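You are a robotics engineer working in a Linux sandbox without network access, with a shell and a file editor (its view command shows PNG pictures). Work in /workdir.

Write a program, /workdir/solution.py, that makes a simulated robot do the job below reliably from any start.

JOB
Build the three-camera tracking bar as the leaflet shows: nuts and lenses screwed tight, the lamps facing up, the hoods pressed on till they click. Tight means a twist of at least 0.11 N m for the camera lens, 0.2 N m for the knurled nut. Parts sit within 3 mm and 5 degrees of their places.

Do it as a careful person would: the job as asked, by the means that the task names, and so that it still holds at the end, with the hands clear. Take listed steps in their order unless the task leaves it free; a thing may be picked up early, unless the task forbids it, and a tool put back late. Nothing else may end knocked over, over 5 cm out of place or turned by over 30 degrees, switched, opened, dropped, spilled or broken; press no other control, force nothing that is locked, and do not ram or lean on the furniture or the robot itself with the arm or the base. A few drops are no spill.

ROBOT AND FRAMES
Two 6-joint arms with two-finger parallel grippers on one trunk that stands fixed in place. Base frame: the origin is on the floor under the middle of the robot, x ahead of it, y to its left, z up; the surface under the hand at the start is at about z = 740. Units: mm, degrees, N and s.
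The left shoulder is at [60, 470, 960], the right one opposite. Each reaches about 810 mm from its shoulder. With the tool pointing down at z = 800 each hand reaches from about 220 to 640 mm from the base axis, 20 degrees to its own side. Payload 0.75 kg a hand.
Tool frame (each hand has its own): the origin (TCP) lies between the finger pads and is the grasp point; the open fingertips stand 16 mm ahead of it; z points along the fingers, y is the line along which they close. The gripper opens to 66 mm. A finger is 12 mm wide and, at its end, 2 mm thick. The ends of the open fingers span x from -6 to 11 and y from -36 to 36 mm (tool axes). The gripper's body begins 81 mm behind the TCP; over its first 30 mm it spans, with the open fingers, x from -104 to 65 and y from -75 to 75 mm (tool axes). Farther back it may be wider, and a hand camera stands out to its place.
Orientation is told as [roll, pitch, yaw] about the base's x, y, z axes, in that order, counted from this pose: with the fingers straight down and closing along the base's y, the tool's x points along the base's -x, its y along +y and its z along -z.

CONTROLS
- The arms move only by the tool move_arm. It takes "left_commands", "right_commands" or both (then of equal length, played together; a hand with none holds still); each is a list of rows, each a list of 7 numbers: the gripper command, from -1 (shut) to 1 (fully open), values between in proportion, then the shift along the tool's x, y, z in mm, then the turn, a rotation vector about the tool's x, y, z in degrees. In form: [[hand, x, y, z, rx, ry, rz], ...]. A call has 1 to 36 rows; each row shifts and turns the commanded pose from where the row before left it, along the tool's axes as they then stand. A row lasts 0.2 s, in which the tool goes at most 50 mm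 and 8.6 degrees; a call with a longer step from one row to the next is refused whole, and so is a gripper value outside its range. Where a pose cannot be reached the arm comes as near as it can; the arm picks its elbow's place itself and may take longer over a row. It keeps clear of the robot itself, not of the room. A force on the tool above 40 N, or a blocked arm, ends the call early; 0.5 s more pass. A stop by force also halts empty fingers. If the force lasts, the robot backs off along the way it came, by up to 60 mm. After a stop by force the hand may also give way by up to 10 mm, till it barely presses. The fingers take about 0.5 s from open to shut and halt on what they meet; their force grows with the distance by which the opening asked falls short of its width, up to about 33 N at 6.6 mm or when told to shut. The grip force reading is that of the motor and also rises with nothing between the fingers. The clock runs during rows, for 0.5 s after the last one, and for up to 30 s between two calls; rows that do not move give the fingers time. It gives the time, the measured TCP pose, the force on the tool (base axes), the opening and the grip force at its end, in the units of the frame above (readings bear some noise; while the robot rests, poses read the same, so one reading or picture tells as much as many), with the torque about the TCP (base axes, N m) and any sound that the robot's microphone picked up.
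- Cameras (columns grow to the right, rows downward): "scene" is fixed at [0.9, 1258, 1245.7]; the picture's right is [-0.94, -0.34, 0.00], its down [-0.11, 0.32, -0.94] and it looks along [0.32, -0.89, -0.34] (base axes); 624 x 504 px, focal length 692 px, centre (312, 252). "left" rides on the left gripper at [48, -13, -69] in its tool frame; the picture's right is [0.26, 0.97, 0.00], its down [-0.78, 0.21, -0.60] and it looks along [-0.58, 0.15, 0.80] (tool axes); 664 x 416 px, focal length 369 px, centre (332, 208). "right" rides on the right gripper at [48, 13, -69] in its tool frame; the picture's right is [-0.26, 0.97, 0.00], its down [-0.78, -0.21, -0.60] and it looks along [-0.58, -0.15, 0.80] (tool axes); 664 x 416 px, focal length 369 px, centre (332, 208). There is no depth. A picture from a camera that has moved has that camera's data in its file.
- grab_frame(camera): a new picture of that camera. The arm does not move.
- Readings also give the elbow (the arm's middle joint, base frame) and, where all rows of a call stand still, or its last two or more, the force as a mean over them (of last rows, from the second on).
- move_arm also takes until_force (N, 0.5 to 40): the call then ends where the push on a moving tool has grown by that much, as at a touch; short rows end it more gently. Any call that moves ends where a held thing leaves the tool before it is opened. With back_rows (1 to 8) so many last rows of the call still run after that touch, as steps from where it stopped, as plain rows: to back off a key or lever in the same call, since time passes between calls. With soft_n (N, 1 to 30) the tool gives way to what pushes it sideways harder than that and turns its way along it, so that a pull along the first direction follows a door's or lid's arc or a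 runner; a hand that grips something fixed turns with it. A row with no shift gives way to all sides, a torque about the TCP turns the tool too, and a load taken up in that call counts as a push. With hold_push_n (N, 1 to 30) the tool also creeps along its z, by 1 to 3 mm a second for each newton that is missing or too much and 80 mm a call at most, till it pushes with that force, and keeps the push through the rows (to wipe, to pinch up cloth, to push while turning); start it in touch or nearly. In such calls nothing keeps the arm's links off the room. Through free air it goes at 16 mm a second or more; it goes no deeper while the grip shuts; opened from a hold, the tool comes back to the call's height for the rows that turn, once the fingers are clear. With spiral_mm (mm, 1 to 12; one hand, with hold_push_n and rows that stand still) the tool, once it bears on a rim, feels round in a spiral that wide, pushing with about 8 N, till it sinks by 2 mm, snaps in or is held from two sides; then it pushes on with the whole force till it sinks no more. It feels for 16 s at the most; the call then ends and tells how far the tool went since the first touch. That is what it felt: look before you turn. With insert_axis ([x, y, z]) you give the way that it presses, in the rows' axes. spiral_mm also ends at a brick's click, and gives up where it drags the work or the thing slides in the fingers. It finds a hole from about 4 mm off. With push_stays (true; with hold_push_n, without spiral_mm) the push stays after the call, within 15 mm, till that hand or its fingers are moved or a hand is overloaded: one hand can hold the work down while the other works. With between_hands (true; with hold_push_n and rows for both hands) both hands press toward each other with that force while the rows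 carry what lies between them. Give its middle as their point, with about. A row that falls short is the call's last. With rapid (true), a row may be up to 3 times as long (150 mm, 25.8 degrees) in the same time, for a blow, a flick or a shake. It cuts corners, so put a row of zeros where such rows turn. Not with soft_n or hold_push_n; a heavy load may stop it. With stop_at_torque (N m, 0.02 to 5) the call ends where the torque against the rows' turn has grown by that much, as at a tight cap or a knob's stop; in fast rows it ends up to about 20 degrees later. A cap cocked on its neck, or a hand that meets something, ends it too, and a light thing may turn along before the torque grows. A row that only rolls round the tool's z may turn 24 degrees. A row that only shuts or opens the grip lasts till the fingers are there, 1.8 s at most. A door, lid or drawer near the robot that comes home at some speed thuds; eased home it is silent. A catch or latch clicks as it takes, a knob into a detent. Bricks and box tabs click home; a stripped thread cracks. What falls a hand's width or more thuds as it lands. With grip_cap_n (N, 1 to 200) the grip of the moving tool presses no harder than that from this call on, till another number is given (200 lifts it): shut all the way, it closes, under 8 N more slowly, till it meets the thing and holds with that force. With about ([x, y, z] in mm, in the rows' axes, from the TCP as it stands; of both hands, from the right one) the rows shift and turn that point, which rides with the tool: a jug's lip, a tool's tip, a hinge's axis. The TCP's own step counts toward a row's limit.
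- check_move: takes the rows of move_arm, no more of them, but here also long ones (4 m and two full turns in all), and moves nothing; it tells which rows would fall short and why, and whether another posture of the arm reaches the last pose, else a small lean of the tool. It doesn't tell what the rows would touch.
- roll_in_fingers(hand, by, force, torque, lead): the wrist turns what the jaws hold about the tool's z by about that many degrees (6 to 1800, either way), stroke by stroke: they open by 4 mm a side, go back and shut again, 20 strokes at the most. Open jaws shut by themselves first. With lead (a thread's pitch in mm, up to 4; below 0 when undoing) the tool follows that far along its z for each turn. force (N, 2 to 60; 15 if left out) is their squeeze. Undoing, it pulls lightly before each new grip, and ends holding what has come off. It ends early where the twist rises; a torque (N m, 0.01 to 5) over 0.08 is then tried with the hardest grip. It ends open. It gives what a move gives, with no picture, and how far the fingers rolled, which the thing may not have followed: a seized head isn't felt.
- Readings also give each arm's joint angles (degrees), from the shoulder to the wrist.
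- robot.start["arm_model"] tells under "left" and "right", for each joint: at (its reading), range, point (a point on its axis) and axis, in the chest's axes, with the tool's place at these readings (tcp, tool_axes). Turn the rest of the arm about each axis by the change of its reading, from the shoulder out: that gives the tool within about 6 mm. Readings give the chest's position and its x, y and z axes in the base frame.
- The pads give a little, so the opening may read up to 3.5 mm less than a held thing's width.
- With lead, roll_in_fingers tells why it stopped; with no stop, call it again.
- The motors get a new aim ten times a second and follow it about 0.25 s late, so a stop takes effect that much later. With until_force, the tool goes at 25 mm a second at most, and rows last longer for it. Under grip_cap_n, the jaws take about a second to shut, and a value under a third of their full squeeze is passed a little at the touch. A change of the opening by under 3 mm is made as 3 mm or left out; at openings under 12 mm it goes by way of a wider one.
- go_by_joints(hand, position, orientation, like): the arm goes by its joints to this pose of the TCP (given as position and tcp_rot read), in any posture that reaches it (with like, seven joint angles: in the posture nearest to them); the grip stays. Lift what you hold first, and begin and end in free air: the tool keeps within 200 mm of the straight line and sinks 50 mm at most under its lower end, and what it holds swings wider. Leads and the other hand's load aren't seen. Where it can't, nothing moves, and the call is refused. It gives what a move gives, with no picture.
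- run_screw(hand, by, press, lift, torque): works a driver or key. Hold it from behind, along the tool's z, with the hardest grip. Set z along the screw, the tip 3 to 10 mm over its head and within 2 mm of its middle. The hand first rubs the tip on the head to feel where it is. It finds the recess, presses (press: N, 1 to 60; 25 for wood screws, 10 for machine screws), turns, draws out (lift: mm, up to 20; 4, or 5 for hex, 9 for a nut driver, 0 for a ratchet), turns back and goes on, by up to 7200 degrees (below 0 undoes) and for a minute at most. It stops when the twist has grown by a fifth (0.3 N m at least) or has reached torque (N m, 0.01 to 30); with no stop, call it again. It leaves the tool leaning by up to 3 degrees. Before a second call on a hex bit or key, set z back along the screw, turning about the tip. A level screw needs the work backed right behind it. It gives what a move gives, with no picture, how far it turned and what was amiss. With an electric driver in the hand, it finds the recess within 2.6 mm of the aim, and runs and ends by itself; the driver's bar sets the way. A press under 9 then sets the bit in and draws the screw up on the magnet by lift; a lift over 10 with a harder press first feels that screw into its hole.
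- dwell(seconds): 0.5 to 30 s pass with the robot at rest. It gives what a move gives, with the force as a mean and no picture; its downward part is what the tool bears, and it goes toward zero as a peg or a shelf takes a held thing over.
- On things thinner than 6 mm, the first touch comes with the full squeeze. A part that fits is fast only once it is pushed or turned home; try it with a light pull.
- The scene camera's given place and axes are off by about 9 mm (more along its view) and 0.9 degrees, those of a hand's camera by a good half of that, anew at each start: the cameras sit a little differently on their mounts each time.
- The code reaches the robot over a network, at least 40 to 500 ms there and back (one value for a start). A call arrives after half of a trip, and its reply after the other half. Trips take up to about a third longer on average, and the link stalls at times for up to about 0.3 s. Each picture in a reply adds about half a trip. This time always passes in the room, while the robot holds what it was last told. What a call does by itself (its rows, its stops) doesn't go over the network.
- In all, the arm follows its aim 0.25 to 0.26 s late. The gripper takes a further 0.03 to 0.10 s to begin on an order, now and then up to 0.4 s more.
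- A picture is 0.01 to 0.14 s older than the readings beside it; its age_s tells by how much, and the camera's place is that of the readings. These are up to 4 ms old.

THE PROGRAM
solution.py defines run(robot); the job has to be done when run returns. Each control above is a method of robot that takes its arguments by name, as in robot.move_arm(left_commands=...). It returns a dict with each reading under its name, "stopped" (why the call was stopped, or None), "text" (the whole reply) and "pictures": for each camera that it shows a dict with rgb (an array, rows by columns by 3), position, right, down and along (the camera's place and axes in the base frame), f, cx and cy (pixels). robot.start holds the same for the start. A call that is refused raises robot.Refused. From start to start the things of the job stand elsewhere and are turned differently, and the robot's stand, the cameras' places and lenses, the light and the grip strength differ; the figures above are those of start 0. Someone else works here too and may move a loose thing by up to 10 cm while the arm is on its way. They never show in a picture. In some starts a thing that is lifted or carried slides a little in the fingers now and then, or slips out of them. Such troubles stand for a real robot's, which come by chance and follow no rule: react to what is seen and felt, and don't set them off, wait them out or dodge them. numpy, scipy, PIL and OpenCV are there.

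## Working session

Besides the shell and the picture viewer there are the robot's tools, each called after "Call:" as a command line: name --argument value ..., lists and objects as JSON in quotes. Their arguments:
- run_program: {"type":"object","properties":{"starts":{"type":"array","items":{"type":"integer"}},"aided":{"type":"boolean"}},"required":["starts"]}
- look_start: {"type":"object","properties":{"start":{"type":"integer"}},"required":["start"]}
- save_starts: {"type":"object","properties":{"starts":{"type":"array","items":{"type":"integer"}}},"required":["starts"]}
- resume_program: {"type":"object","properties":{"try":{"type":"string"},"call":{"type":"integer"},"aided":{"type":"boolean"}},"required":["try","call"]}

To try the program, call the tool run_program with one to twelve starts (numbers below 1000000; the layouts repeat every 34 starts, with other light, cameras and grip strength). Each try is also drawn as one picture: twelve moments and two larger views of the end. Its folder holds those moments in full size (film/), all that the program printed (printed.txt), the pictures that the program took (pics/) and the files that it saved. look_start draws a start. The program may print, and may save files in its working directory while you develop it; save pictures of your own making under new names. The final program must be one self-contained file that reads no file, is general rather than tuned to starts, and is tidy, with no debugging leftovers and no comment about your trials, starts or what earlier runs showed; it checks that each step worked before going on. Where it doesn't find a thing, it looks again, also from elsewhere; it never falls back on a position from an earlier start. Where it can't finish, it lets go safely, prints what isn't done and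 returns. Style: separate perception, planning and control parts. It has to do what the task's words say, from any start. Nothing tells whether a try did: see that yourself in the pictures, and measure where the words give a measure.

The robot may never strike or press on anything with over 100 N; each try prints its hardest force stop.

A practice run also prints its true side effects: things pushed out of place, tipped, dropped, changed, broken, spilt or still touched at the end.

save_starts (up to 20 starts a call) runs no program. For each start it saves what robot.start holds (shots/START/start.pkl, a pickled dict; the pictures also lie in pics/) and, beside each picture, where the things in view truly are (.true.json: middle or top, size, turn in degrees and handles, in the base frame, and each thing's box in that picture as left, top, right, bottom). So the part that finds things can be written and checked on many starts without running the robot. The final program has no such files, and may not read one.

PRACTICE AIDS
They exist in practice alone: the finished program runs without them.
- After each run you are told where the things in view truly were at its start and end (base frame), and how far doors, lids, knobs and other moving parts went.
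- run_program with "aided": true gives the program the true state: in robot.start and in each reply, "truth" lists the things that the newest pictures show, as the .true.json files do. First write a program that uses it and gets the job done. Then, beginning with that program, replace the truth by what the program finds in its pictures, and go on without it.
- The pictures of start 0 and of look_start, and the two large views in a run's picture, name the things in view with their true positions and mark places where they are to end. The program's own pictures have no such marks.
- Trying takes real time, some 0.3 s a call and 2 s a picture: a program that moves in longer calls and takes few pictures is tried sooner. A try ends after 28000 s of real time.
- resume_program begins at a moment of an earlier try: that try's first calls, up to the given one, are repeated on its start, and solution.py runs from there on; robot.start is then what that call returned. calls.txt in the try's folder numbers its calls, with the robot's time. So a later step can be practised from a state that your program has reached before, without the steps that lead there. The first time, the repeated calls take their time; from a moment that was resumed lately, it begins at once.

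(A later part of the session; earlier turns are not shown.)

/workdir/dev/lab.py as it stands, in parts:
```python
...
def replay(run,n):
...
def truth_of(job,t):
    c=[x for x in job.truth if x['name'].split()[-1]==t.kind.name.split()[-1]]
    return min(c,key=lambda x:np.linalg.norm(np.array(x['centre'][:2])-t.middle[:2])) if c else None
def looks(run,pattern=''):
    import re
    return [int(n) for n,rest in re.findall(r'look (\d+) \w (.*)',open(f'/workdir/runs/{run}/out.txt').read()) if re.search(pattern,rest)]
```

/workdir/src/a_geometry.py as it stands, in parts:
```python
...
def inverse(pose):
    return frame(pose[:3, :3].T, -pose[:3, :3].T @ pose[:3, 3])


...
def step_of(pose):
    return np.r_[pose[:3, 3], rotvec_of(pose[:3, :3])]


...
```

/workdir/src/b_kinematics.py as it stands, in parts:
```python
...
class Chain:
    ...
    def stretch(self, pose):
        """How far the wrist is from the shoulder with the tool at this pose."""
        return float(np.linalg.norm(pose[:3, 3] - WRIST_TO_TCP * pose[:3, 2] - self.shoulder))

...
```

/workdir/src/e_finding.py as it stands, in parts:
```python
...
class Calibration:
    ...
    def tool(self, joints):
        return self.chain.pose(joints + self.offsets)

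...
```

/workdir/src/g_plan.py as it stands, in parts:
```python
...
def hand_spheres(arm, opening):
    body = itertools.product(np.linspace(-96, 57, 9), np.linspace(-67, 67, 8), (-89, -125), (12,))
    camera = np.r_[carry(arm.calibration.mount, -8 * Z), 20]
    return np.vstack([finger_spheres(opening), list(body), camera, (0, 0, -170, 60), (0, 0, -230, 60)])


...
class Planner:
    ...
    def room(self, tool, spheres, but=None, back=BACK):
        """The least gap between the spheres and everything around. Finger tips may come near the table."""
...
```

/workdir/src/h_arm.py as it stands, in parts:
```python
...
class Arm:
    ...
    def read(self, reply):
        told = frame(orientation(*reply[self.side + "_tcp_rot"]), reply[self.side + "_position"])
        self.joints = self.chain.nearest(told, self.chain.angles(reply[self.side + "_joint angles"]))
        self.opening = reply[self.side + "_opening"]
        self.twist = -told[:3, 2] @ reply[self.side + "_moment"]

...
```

```bash
cd /workdir/dev && cat > m6.py <<'E'
from lab import *
import re
for run in sys.argv[1:]:
    for n in re.findall(r'look (\d+) [^\n]*\n  SETBACK[^\n]*otherwise',open(f'/workdir/runs/{run}/out.txt').read()):
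        job,arm,needed,s,err,fits=replay(run,int(n));g=job.planner.failed[-1];tool=g.tool();st=step_of(inverse(g.planned)@tool);T=truth_of(job,g.thing)
        print(run[-2:],n,g.thing.kind.name,'lean',g.lean,'shift',st[:3],'turn',np.degrees(st[3:]),f'tilt {g.origin.tilt:.0f}->{g.thing.tilt:.0f} T{T["tilt"]} from {g.origin.seen_from:.0f} stretch {arm.chain.stretch(tool):.0f} room {job.planner.room(tool,hand_spheres(arm,g.opening),g.thing):.1f}',err or '')
E
python m6.py 035_start{60,70,71,77,80,81} 034_start{39,48,51,65,34,52}; cd ..; grep -A14 FLIP runs/035_start{69,70,72}/out.txt -h | grep "FLIP\|look\|MOVE\|SETB" | cut -c1-170
```

```text
60 529 lens lean 10 shift [ 6.4 -0.6 17.2] turn [  -2.  -180.     0.3] tilt 90->90 T90 from 279 stretch 653 room -280.4 
60 605 lens lean -20 shift [ 9.1 -0.7 15.7] turn [ -6.4 179.9  -2.3] tilt 90->90 T90 from 328 stretch 537 room -267.5 
70 989 lamp ring lean -40 shift [-18.6  -2.4  17.5] turn [137.9  -3.1 115.7] tilt 180->0 T0 from 239 stretch 618 room -239.6 
71 1002 lamp ring lean -30 shift [15.4  7.4 17.9] turn [ -55.  -143.8   91.7] tilt 90->90 T90 from 123 stretch 533 room -98.8 
71 1005 lamp ring lean -30 shift [14.6 -2.1 16.2] turn [  53.8 -144.4  -92.9] tilt 90->90 T90 from 107 stretch 619 room -98.6 
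71 1007 lamp ring lean -20 shift [14.3  8.5 13.9] turn [ -37.  -144.3  100.7] tilt 90->90 T90 from 108 stretch 556 room -103.7 
71 1009 lamp ring lean 45 shift [-2.8  6.  16.7] turn [-76.9 143.7 -74.2] tilt 90->90 T90 from 107 stretch 618 room -102.0 
77 484 lens lean -30 shift [ 9.9 -2.3 19.7] turn [  -0.8 -180.    -0.4] tilt 90->90 T90 from 280 stretch 579 room -253.2 
77 487 lens lean -30 shift [12.6 -0.1 16.7] turn [   0.3 -180.     0.2] tilt 90->90 T90 from 107 stretch 592 room -250.8 
77 518 lens lean -40 shift [-9.6 -5.8  0.3] turn [ 12.7  30.9 176.6] tilt 180->89 T90 from 97 stretch 614 room 7.0 
77 663 lens lean 0 shift [ 3.2 -0.1 14.7] turn [  1.9 162.2  -0.3] tilt 162->1 T0 from 101 stretch 728 room -267.3 
77 680 lens lean -30 shift [13.6 -0.2 19.5] turn [   0.1 -180.     0.1] tilt 90->90 T90 from 346 stretch 696 room -250.7 
77 686 lens lean -30 shift [13.2 -0.2 21.1] turn [   0.1 -180.     0.1] tilt 90->90 T90 from 106 stretch 786 room -251.7 
77 877 lens lean 0 shift [ 6.6 -4.   0.4] turn [ -0.   -0.  112.1] tilt 0->1 T0 from 100 stretch 416 room 24.4 
80 70 camera lean 20 shift [ 8.1 -4.1 15.8] turn [ -4.  177.7  20.7] tilt 64->114 T90 from 282 stretch 600 room -256.1 
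80 73 camera lean 45 shift [ 9.9 -3.8 22. ] turn [ 100.8 -119.   -58.3] tilt 114->90 T90 from 109 stretch 638 room -265.6 
80 660 lens lean -30 shift [ 8.6 -2.2 20.4] turn [  -7.  -179.8   -4. ] tilt 90->90 T90 from 247 stretch 681 room -251.3 
80 1000 lamp ring lean -40 shift [-16.9   3.6  18.9] turn [137.7 -10.  115.5] tilt 180->0 T0 from 227 stretch 642 room -243.8 
81 500 lens lean -20 shift [16.1  0.4 18.1] turn [  -2.  -180.    -0.7] tilt 90->90 T90 from 102 stretch 684 room -267.7 
48 693 lens lean -30 shift [13.6  2.4 18.1] turn [   1.4 -180.     0.8] tilt 90->90 T90 from 146 stretch 609 room -247.2 
48 1036 lens lean -30 shift [ 2.4  2.6 -0.1] turn [-0.3  0.   0.5] tilt 90->90 T90 from 106 stretch 568 room 9.1 
48 1038 lens lean 20 shift [12.1  0.6 10.8] turn [ -1.2 180.    0.4] tilt 90->90 T90 from 106 stretch 676 room -270.3 
34 320 nut lean 10 shift [ 0. -0. -0.] turn [ 0. -0. -0.] tilt 90->90 T90 from 412 stretch 382 room 4.2 the nut is not seen where it should be
34 756 nut lean 0 shift [-0.3 -0.   0.1] turn [-0.   0.  -0.7] tilt 90->90 T90 from 122 stretch 532 room 10.0 
34 759 nut lean 0 shift [ 3.9  1.4 -3.1] turn [0.  0.  1.9] tilt 90->90 T90 from 121 stretch 495 room 11.1 
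34 855 nut lean 0 shift [ 1.8 -0.   0.4] turn [0.  0.  1.1] tilt 90->90 T90 from 102 stretch 532 room 13.0 
  FLIP camera 0.03357473781820601
  MOVE left camera [292.7 301.5 758.3] lean -40 twist 0 yaw 65 -> down [332.8 300.  757.6] yaw -100
    look 47 l camera s0.97 [295.2 300.6 760.6] y64.4 t0.3 |T [294.0, 303.0, 758.0] y65.0 t0
    look 52 l camera s1.00 [334.  299.4 783.2] y79.6 t85.8 |T [329.0, 301.0, 782.0] y-93.0 t84
    look 58 l 
  MOVE right chassis [434.  -25.7 753.5] lean 0 twist 0.0 yaw -1 -> drag [437.  -40.  753.5] yaw 0
    look 61 r chassis s0.94 [428.9 -23.7 747.6] y88.8 t0.1 |T [430.0, -24.0, 770.0] y-91.0 t0
  FLIP camera 90.18870513426694
  MOVE left camera [337.  300.8 758.2] lean -30 twist 0 yaw -100 -> down [422.8 460.  762.2] yaw -40
    look 72 l camera s0.89 [338.8 300.4 758.1] y79.6 t90.0 |T [332.0, 302.0, 757.0] y80.0 t90
    look 77 l camera s0.92 [421.7 458.3 786.3] y139.9 t171.1 |T [416.0, 457.0, 784.0] y140.0 t164
    look 83 l 
    look 85 l 
  MOVE left camera [512.7 347.5 758.7] lean 10 twist 0 yaw -14 -> down [347.8 -40.  758.5] yaw -60
  FLIP nut 0.05791825602546199
  MOVE left nut [309.6  90.9 747.1] lean -40 twist 0 yaw 90 -> down [341.  100.  754.1] yaw 0
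    look 230 l nut s0.95 [312.7  88.8 749.9] y-0.9 t0.0 |T [311.0, 89.0, 748.0] y1.0 t0
    look 239 l nut s0.75 [337.6 101.9 777.4] y179.4 t85.2 |T [335.0, 100.0, 776.0] y-91.0 t84
    look 245 l 
  FLIP nut 90.07731067515641
  MOVE left nut [339.6 103.7 755.7] lean -20 twist 0 yaw -0 -> down [341.  100.  751.9] yaw 0
    look 247 l nut s0.77 [338.  103.3 754.4] y178.2 t90.0 |T [338.0, 102.0, 754.0] y-91.0 t90
    look 252 l nut s0.92 [341.2  99.9 783. ] y-90.3 t153.6 |T [338.0, 98.0, 782.0] y-111.0 t155
    look 258 l 
  MOVE left nut [340.3  97.3 750.4] lean -40 twist 0 yaw -105 -> down [341.  -20.  753.7] yaw 0
    look 260 l nut s0.74 [339.3  98.  748.5] y-90.7 t180.0 |T [341.0, 95.0, 748.0] y-106.0 t180
  FLIP hood 0.23469095322490685
  MOVE right hood [ 308.6 -525.2  756.9] lean -40 twist 0 yaw 15 -> down [ 402.  -460.   767.9] yaw 40
    look 971 r hood s0.95 [ 310.8 -526.4  759.7] y1.6 t0.2 |T [301.0, -528.0, 758.0] y-75.0 t0
    look 978 r hood s1.00 [ 400.7 -460.4  795.2] y-140.3 t84.8 |T [388.0, -464.0, 795.0] y-51.0 t84
    look 984 r 
  FLIP hood 89.87123209010507
  MOVE right hood [ 402.5 -461.2  767.5] lean -30 twist 0 yaw 40 -> down [ 402.  -460.   763.7] yaw 40
    look 986 r hood s0.99 [ 399.7 -462.2  769.6] y-140.1 t89.9 |T [389.0, -465.0, 768.0] y-51.0 t90
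    look 993 r hood s0.82 [ 401.4 -458.4  790.6] y-125.8 t164.6 |T [389.0, -461.0, 790.0] y-52.0 t164
    look 999 r 
  MOVE right hood [ 551.1 -365.2  758.1] lean 0 twist 0 yaw 15 -> down [312.  -20.  757.4] yaw 60
    look 1001 r hood s0.98 [ 548.  -366.1  758.1] y-6.8 t0.4 |T [539.0, -371.0, 758.0] y-161.0 t0
```

```bash
cd /workdir && wc -l src/*.py && ls dev tools backup
```

```text
   117 src/a_geometry.py
    93 src/b_kinematics.py
   361 src/c_vision.py
   177 src/d_parts.py
   183 src/e_finding.py
   256 src/f_world.py
   495 src/g_plan.py
   253 src/h_arm.py
   332 src/i_skills.py
   149 src/j_job.py
  2416 total
backup:
c10
c6
c7
c8
c8b
c9a
g_arm_old.py
src_c4

dev:
G.pkl
G2.pkl
__pycache__
an1.py
base.py
covered.pkl
dv.py
e.py
exp.py
geo.py
geofit.py
gf.py
hooks.py
k1.py
k10.py
k2.py
k3.py
k4.py
k5.py
k6.py
k7.py
k8.py
k9.py
kin.pkl
lab.py
m1.py
m2.py
m3.py
m4.py
m5.py
m6.py
mischief.py
plot.py
simdrop.py
simplan.py
sv.py
t1.py
t2.py
t3.py
t4.py
t5.py
t6.py
t7.py
t8.py
u1.py
u2.py
u3.py
u4.py
u5.py
v1.py
v2.py
v3.py
v4.py
w1.py
x1.py
x2.py
x3.py
x4.py
x5.py
x6.py
x7.py
x8.py
x9.py
y1.py
y2.py
y3.py
y4.py
z1.py
z2.py
z3.py
z4.py
z5.py

tools:
__pycache__
build.py
layouts.py
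montage.py
```

```bash
cd /workdir && cat src/head.txt src/i_skills.py src/j_job.py
```

```text
"""Builds the three-camera tracking bar.

Perception fits edge models of the parts to the hand cameras' pictures and keeps a model of the table.
Planning chooses grasps, places and routes in that model. Control moves the soft arms, corrects them by
sight, and checks each step. The job looks at the model anew before every move, so a part that was moved,
or has slipped, is found again and dealt with like any other.
"""
import copy
import itertools

import cv2
import numpy as np
from scipy import ndimage, optimize
from scipy.spatial.transform import Rotation
from h_arm import *
# ======================================================================================
# Control: handling the parts, checked by sight and touch
# ======================================================================================

STROKE = 160.0           # of the wrist, either way, when screwing
CARRYING_SHIFT = 24.0    # in one row


class Skills:
    def __init__(self, rig, world, planner):
        self.rig, self.world, self.planner = rig, world, planner
        self.grasp = None            # of the part that is carried

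    # Seeing

    @property
    def holder(self):
        return next((arm for arm in self.rig.arms if arm.load), None)

    def look(self, arm, *needed):
        """Brings the world up to date from a picture, which has to show the needed things."""
        self.check_load()
        picture, holder = arm.look(), self.holder
        load = holder and holder.load
        if load:
            load.pose = holder.pose @ holder.held
            if holder is arm or load in needed:
                self.measure_load(holder, picture, 0.6 if holder is arm else 3)
        self.world.notice(picture, load)
        for thing in needed:
            if not (thing.fresh and thing in self.world.things):
                if thing in self.world.things and thing is not load:
                    self.world.lose(thing)
                raise Setback(f"the {thing.kind.name} is not seen where it should be")

    def measure_load(self, arm, picture, play):
        """Finds how the part sits in the fingers, in which it may have slid or swung; play is the doubt across them."""
        part, tool, fits = arm.load, arm.pose, []
        hiders = self.world.in_front(picture, part)
        for mm, degrees, slide in ((2.5, 5, 0), (6, 15, 10)):
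            fits.append(sight(picture, part.shape, part.pose, spread((mm, play, mm), (1, degrees, 1)),
                              tool[:3, :3], slide, hiders))
            if fits[-1].support > 0.85:
                break
        fit = max(fits, key=lambda fit: fit.support)
        part.fresh = fit.support > GOOD_SUPPORT
        if part.fresh:
            part.pose, arm.held = fit.pose, inverse(tool) @ fit.pose

    def check_load(self):
        arm = self.holder
        if arm and arm.opening < self.grasp.width - 8:
            part, arm.load = arm.load, None
            self.world.lose(part.at(arm.pose @ arm.held))
            raise Setback(f"the {part.kind.name} has slipped out of the fingers")

    # Getting about

    def travel(self, arm, goal):
        self.park(arm.other)
        self.go(arm, goal)

    def park(self, arm):
        if np.linalg.norm(arm.pose[:3, 3] - rest_pose(arm)[:3, 3]) > 40:
            self.go(arm, rest_pose(arm))

    def go(self, arm, goal):
        joints = arm.posture(goal)
        if joints is None:
            raise Setback("a pose is out of reach")
        spheres = hand_spheres(arm, arm.opening if arm.load else max(arm.grip, arm.opening))
        if arm.load:
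            spheres = np.vstack([spheres, part_spheres(arm.load, arm.held)])
        postures = self.planner.route(arm, goal, joints, spheres, arm.load)
        path = arm.line(arm.joints, arm.calibration.tool(postures[0])) if (postures[0] != arm.joints).any() else []
        for start, end in zip(postures, postures[1:]):
            path += arm.arc(start, end, CARRYING_SHIFT if arm.load else ROW_SHIFT)
        if rows_between(arm.calibration.tool(path[-1]), goal) > 0.02:
            path += arm.line(path[-1], goal, speed=25)
        arm.follow(path)
        self.check_load()

    def view(self, arm, tool):
        arm.grip = FULL_OPENING
        self.travel(arm, tool)
        self.look(arm)

    # Taking and leaving

    def take(self, grasp):
        """Closes the fingers on a thing, and returns its pose in the tool frame."""
        arm, planned, name = grasp.arm, grasp.planned, grasp.thing.kind.name
        arm.grip = min(FULL_OPENING, grasp.opening + 10)
        self.travel(arm, planned @ shift(z=-STAND_OFF))
        self.look(arm, grasp.thing)
        tool = grasp.tool()
        if (rows_between(planned, tool, 20, 15) > 1 or arm.chain.stretch(tool) > MAX_STRETCH + 10
                or self.planner.room(tool, hand_spheres(arm, grasp.opening), grasp.thing) < 0.5):
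            raise Setback(f"the {name} lies otherwise than planned for")
        arm.grip = grasp.opening
        over = moved(tool, max(0.0, 6.5 - grasp.tip) * Z)
        path = arm.line(arm.joints, tool @ shift(z=8 - STAND_OFF), speed=10)
        arm.follow(path + arm.line(path[-1], over, speed=10))
        arm.settle(over, 1.2, 4)
        arm.sink(tool, 3, 2)
        held = grasp.held_from(arm.pose)
        arm.close()
        if not -5 < arm.opening - grasp.width < 3 + abs(grasp.twist) / 2:
            self.let_go(arm)
            raise Setback(f"the fingers did not close on the {name} as they should")
        return held

    def make(self, move):
        grasp, arm = move.grasp, move.grasp.arm
        held = self.take(grasp)
        if move.drags:
            return self.drag(arm, grasp.thing, held, move.tool @ grasp.held)
        arm.load, arm.held, self.grasp = grasp.thing, held, grasp
        arm.glide(moved(arm.pose, 30 * Z), speed=15)
        if move.slot:
            return self.insert(arm, move.slot, move.tool[:3, :3])
        return self.put_down(arm, move.tool)

    def let_go(self, arm):
        arm.relax()
        arm.open_to(max(arm.opening + 16, 46))
        if arm.load:
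            arm.load.pose, arm.load = arm.pose @ arm.held, None
        arm.glide(arm.pose @ shift(z=-STAND_OFF), speed=20)

    def put_down(self, arm, tool):
        """Sets the part on the table under this pose, where a light push also lays it flat."""
        part = arm.load
        spot = part.at(tool @ arm.held).middle
        self.travel(arm, moved(tool, 25 * Z))
        self.look(arm)
        tool = resting_tool(part, arm.held, tool[:3, :3], spot)
        if not self.planner.is_free(part.at(tool @ arm.held), 3):
            raise Setback(f"the place for the {part.kind.name} is not free")
        arm.glide(tool, speed=5, free=False)
        arm.press(3)
        self.let_go(arm)
        part.pose = part.settled()
        self.look(arm)

    def drag(self, arm, thing, held, goal):
        arm.haul(goal @ inverse(held))
        self.world.place(thing, arm.pose @ held)
        self.let_go(arm)
        self.look(arm)

    # Fitting

    def insert(self, arm, slot, rotation):
        """Brings the part over its slot by sight, lowers it in, and lets go once it is seen to be in.

        The cover hides the chassis from the hand that holds it, so the other hand watches.
        """
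        part, bar, watcher = arm.load, self.world.bar, arm

        def tool(height):
            return slot.tool(bar, arm.held, rotation, height)

        if part.kind.long:
            watcher = arm.other
            self.go(watcher, self.planner.watching_view(watcher))
            self.look(watcher, bar)
        self.go(arm, tool(slot.approach))
        for _ in range(4):
            self.align(arm, watcher, slot, tool)
            self.lower(arm, slot, tool)
            self.look(watcher, bar, part)
            if slot.holds(bar, part):
                self.let_go(arm)
                return self.look(watcher, bar, part)
            arm.relax()
            arm.glide(moved(arm.pose, max(8, slot.entry + 14 - slot.height_of(bar, part)) * Z), speed=6)
        raise Setback(f"the {part.kind.name} does not go in")

    def align(self, arm, watcher, slot, tool):
        """Brings the part to a little over its entry, till a picture shows it there."""
        part, bar = arm.load, self.world.bar
        spheres = hand_spheres(arm, self.grasp.opening)
        for attempt in range(4):
            self.look(watcher, bar, part)
            goal = tool(slot.entry + 7)
            if arm.posture(goal) is None or self.planner.room(tool(slot.landing), spheres[spheres[:, 2] < 8], part) < 0:
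                raise Setback(f"the {part.kind.name} sits too askew in the fingers")
            gap = np.abs(carry(goal @ arm.held, part.shape.points) - carry(part.pose, part.shape.points)).max(0)
            if attempt and gap[:2].max() < 1.5 and gap[2] < 5:
                return
            arm.settle(goal, 0.8)

    def lower(self, arm, slot, tool):
        """Lowers the part, in short strides past its entry and then to its landing, and wiggles it if it is held up."""
        for height, stride in ((max(slot.entry - 4, slot.landing), 3), (slot.landing, 10)):
            radii = [1.5, 2.5]
            while not arm.sink(tool(height), stride, 4):
                if not radii:
                    return
                arm.wiggle(tool(height), 3, radii.pop(0), 200 if arm.load.kind.long else 40)
        arm.press(4)

    def fasten(self, part, slot):
        """Screws or presses home a part that rests in its slot, with the hand upright over it."""
        arm, bar = self.planner.server(slot), self.world.bar
        over = slot.pose(bar, slot.grip + 42)[:3, 3]
        arm.grip = min(FULL_OPENING, part.kind.width + 20)
        self.travel(arm, frame(hand_axes(bearing(arm, over)), over))
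        self.look(arm, bar, part)
        if np.linalg.norm(part.middle[:2] - slot.pose(bar)[:2, 3]) > 8:
            slot.turned = 0.0
        if not slot.holds(bar, part):
            raise Setback(f"the {part.kind.name} does not rest in its place")
        self.descend(arm, self.upright_over(arm, part, slot, 0 if slot.turns else PAD_MIDDLE), 30 if part.kind is HOOD else 24)
        if slot.turns:
            self.screw(arm, part, slot)
        else:
            self.click(arm, part, slot)
        self.let_go(arm)
        part.pose = moved(part.pose, (slot.seat - slot.height_of(bar, part)) * Z)
        self.look(arm, bar, part)
        if slot.height_of(bar, part) > slot.seat + 3:
            raise Setback(f"the {part.kind.name} is not home")

    def descend(self, arm, tool, height):
        """Takes the open fingers down round a part, once they are well centred at that height over it."""
        arm.settle(moved(tool, height * Z), 1.5, 4)
        if np.linalg.norm(arm.gap(tool)[:2]) < 3.5:
            arm.glide(tool, speed=6)
        if np.linalg.norm(arm.gap(tool)[:3]) > 7:
            arm.glide(moved(arm.pose, 30 * Z), speed=10)
            raise Setback("the open fingers did not get down round the part")

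    def upright_over(self, arm, part, slot, pad):
        """The tool's pose, upright and rolled as it is now, with the part's axis at that x between the pads."""
        rotation = turn_between(arm.pose[:3, 2], -Z) @ arm.pose[:3, :3]
        return frame(rotation, (*part.middle[:2], TABLE + slot.grip)) @ shift(x=-pad)

    def grip_upright(self, arm, part, slot, pad, force):
        """Closes the fingers on a part in its slot."""
        arm.settle(self.upright_over(arm, part, slot, pad), 0.8, 3)
        arm.close(force)
        if abs(arm.opening - part.kind.width + 1) > 3:
            raise Setback(f"the fingers did not close on the {part.kind.name} as they should")

    def click(self, arm, part, slot):
        self.grip_upright(arm, part, slot, PAD_MIDDLE, FULL_GRIP)
        for force in (8, 15, 21, 27, 32):
            if not self.rig.clicked:
                arm.press(force)
        if not self.rig.clicked:
            raise Setback(f"the {part.kind.name} did not click")

    def screw(self, arm, part, slot):
        """Runs the part down in light strokes, feels on for where it binds, and tightens it.

        The wrist's own friction changes with its angle, so the tightening is first gone through with the hand open.
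        """
        opening, friction, bound = arm.grip, None, slot.turned > 0
        for stroke in range(int(2 * slot.turns) + 12):
            free = 360 * (slot.turns - slot.turned)
            light = free > 20 and not bound
            arm.roll_to(-STROKE)
            if bound and friction is None:
                friction = np.array(list(self.twists(arm)))
                arm.roll_to(-STROKE)
            if (bound or stroke % 3 == 0) and not (self.world.confirm(arm.look(), part) and part.fresh):
                raise Setback(f"the {part.kind.name} is not seen on the bar")
            self.grip_upright(arm, part, slot, *((1.5, 20) if light else (PAD_MIDDLE, FULL_GRIP)))
            arm.press(3)
            twist = 0.0
            if bound:
                twist = self.tighten(arm, slot, friction)
                bound = twist > 0.5 * slot.twist + 0.03
            elif light:
                bound = arm.roll_to(min(STROKE, free - STROKE), 16, stop_at_torque=0.12)
            else:
                self.feel_on(arm)
                bound = True
            slot.turned += (arm.roll + STROKE) / 360
            if twist > 1.2 * slot.twist:
                if slot.turned > 0.8 * slot.turns:
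                    return
                self.undo(arm, part, slot, opening)
                raise Setback(f"the {part.kind.name} got tight too soon")
            arm.relax()
            arm.open_to(opening)
        raise Setback(f"the {part.kind.name} does not get tight")

    def feel_on(self, arm):
        """Rolls on in steps till the twist rises or the fingers begin to slide off."""
        width, place = arm.opening, arm.pose[:3, 3]
        for angle in range(12, 170, 12):
            if (arm.roll_to(angle - STROKE) or arm.twist > 0.27 or arm.opening < width - 2
                    or np.linalg.norm(arm.pose[:2, 3] - place[:2]) > 4):
                return

    def undo(self, arm, part, slot, opening):
        """Backs a part off its thread again."""
        for _ in range(int(slot.turned * 180 / STROKE + 1.2)):
            arm.relax()
            arm.open_to(opening)
            arm.roll_to(STROKE)
            self.grip_upright(arm, part, slot, PAD_MIDDLE, FULL_GRIP)
            arm.roll_to(-STROKE, 16)
        slot.turned = 0.0

    def twists(self, arm):
        """Rolls on from the start of a stroke in small steps, and gives the twist after each."""
        for angle in range(4, 37, 4):
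            if arm.roll_to(angle - STROKE):
                return
            yield arm.twist

    def tighten(self, arm, slot, friction):
        """Turns on till the twist is well over what is asked or the grip gives. Returns the twist reached."""
        width, twists = arm.opening, [0.0, 0.0, 0.0]
        for twist, idle in zip(self.twists(arm), friction):
            twists.append(twist - idle)
            if np.mean(twists[-3:]) > 1.4 * slot.twist + 0.04 or arm.opening < width - 2:
                break
        return np.convolve(twists, np.ones(3) / 3, "valid").max()

    def recover(self, arm):
        """Gets a hand clear after a setback. A part that it carries stays in it."""
        if arm.load:
            self.check_load()
            arm.relax()
        elif arm.grip == 0:
            self.let_go(arm)
from i_skills import *
# ======================================================================================
# The job
# ======================================================================================

PATIENCE = 30            # views without finding anything new
MOVES_PER_SLOT = 24


class Stuck(Exception):
    """The job can't be finished."""


class Job:
    def __init__(self, robot):
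        self.rig, self.world = Rig(robot), World()
        self.planner = Planner(self.world, self.rig.arms)
        self.skills = Skills(self.rig, self.world, self.planner)
        self.steps, self.views_left, self.surveys_left = leaflet(), PATIENCE, 2

    def calibrate(self):
        """Learns each arm's errors from its finger tips and from unlike views of the chassis."""
        calibrations, kept = [arm.calibration for arm in self.rig.arms], []
        middle, place = None, 0
        for arm in self.rig.arms:
            calibration = arm.calibration
            for number in range(15):
                if number >= 5 and len(calibration.sightings) >= 4:
                    break
                guess = np.array([490, (0, 180, -180)[number % 3], TABLE + 10])
                tool = self.planner.calibration_view(arm, guess if middle is None else middle,
                                                     number % 5 if calibration.sightings else 4 * (number % 2))
                if tool is None:
                    continue
                self.skills.travel(arm, tool)
                picture = arm.look()
                if len(calibration.finger_fits) < 3:
                    calibration.finger_fits += filter(None, [find_fingers(picture, calibration.given_mount, arm.opening)])
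                    calibrate([calibration])
                    picture.free = ~picture.placed(arm.pose @ calibration.mount).covered(finger_hulls(arm.pose, arm.opening), 5)
                fit = find_chassis(picture)
                if fit and fit.count > 250:
                    seen = (picture.pose @ fit.pose)[:3, 3] + 10 * Z
                    place += bool(calibration.sightings and np.linalg.norm(seen - middle) > 30)
                    calibration.sightings.append((arm.joints, fit, place))
                    calibrate([calibration])
                    middle = (arm.pose @ calibration.mount @ fit.pose)[:3, 3] + 10 * Z
                kept.append((calibration, arm.joints, picture))
            if not (calibration.sightings and calibration.finger_fits):
                raise Stuck(f"the {arm.side} camera finds no chassis")
            self.planner.list_views(arm, picture)
        calibrate(calibrations)
        for calibration, joints, picture in kept:
            self.world.notice(picture.placed(calibration.tool(joints) @ calibration.mount))

    def build(self):
        for slots in self.steps:
            self.world.open_slots, moves = [slot for slot in slots if slot not in self.world.fitted], 0
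            while self.world.open_slots:
                try:
                    moves += self.advance(self.world.open_slots)
                except Setback as setback:
                    moves += 1
                    print(f"Trying anew: {setback}.")
                    self.recover()
                if moves > MOVES_PER_SLOT * (len(slots) + 1):
                    raise Stuck("too many tries")

    def recover(self):
        for arm in self.rig.arms:
            try:
                self.skills.recover(arm)
            except Setback as setback:
                print(f"While getting the {arm.side} hand clear: {setback}.")

    def advance(self, slots):
        """Does the next thing that the state of the table calls for. Returns the number of moves made."""
        world, planner, skills, kind = self.world, self.planner, self.skills, slots[0].kind
        bar, holder = world.bar, skills.holder
        placed = [(part, slot) for slot in slots for part in world.loose(kind)
                  if bar.pose is not None and slot.holds(bar, part)]
        if holder and bar.pose is not None:
            skills.put_down(holder, planner.stowing(skills.grasp, holder.held))
        elif placed and not placed[0][1].grip:
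            self.record(*placed[0])
        elif placed and planner.bar_goal() is None:
            skills.fasten(*placed[0])
            self.record(*placed[0])
        elif world.missing() and self.views_left:
            self.search()
            return 0
        elif bar.pose is None or not world.loose(kind):
            raise Stuck(f"no {'chassis' if bar.pose is None else kind.name} is found")
        elif (goal := planner.bar_goal()) is not None:
            self.make(planner.dragging(bar, goal))
        else:
            self.make(planner.fetching(slots))
        self.views_left = PATIENCE
        return 1

    def search(self):
        known = len(self.world.things)
        self.views_left -= 1
        self.skills.view(*self.planner.best_view(self.world.unsearched))
        if len(self.world.things) > known:
            self.views_left = max(self.views_left, PATIENCE // 2)

    def record(self, part, slot):
        self.world.fit(part, slot)
        self.rig.clicked, self.planner.failed, self.planner.used_spots = False, [], []

    def make(self, move):
        if move is None:
            return self.survey_anew()
        self.planner.failed.append(move.grasp)
        self.skills.make(move)
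        self.planner.failed.pop()
        self.planner.used_spots.append(move.grasp.thing.middle)

    def survey_anew(self):
        """No move seems possible, which may be a mistake of sight: forgets where the loose parts are."""
        if not self.surveys_left:
            raise Stuck("no part can be taken as the things lie")
        self.surveys_left -= 1
        for part in list(self.world.parts):
            self.world.lose(part)

    def finish(self):
        """Leaves nothing in the hands, takes them away, and tells what isn't done."""
        for arm in self.rig.arms:
            try:
                if arm.load:
                    self.skills.put_down(arm, self.planner.stowing(self.skills.grasp, arm.held))
                self.skills.park(arm)
            except Setback as setback:
                print(f"While taking the {arm.side} hand away: {setback}.")
        left = [slot.kind.name for slots in self.steps for slot in slots if slot not in self.world.fitted]
        print("Not fitted: " + ", ".join(left) + "." if left else "The tracking bar is built.")


def run(robot):
    job = Job(robot)
    try:
        job.calibrate()
        job.build()
    except (Stuck, Setback) as reason:
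        print(f"Giving up: {reason}.")
        job.recover()
    job.finish()
```

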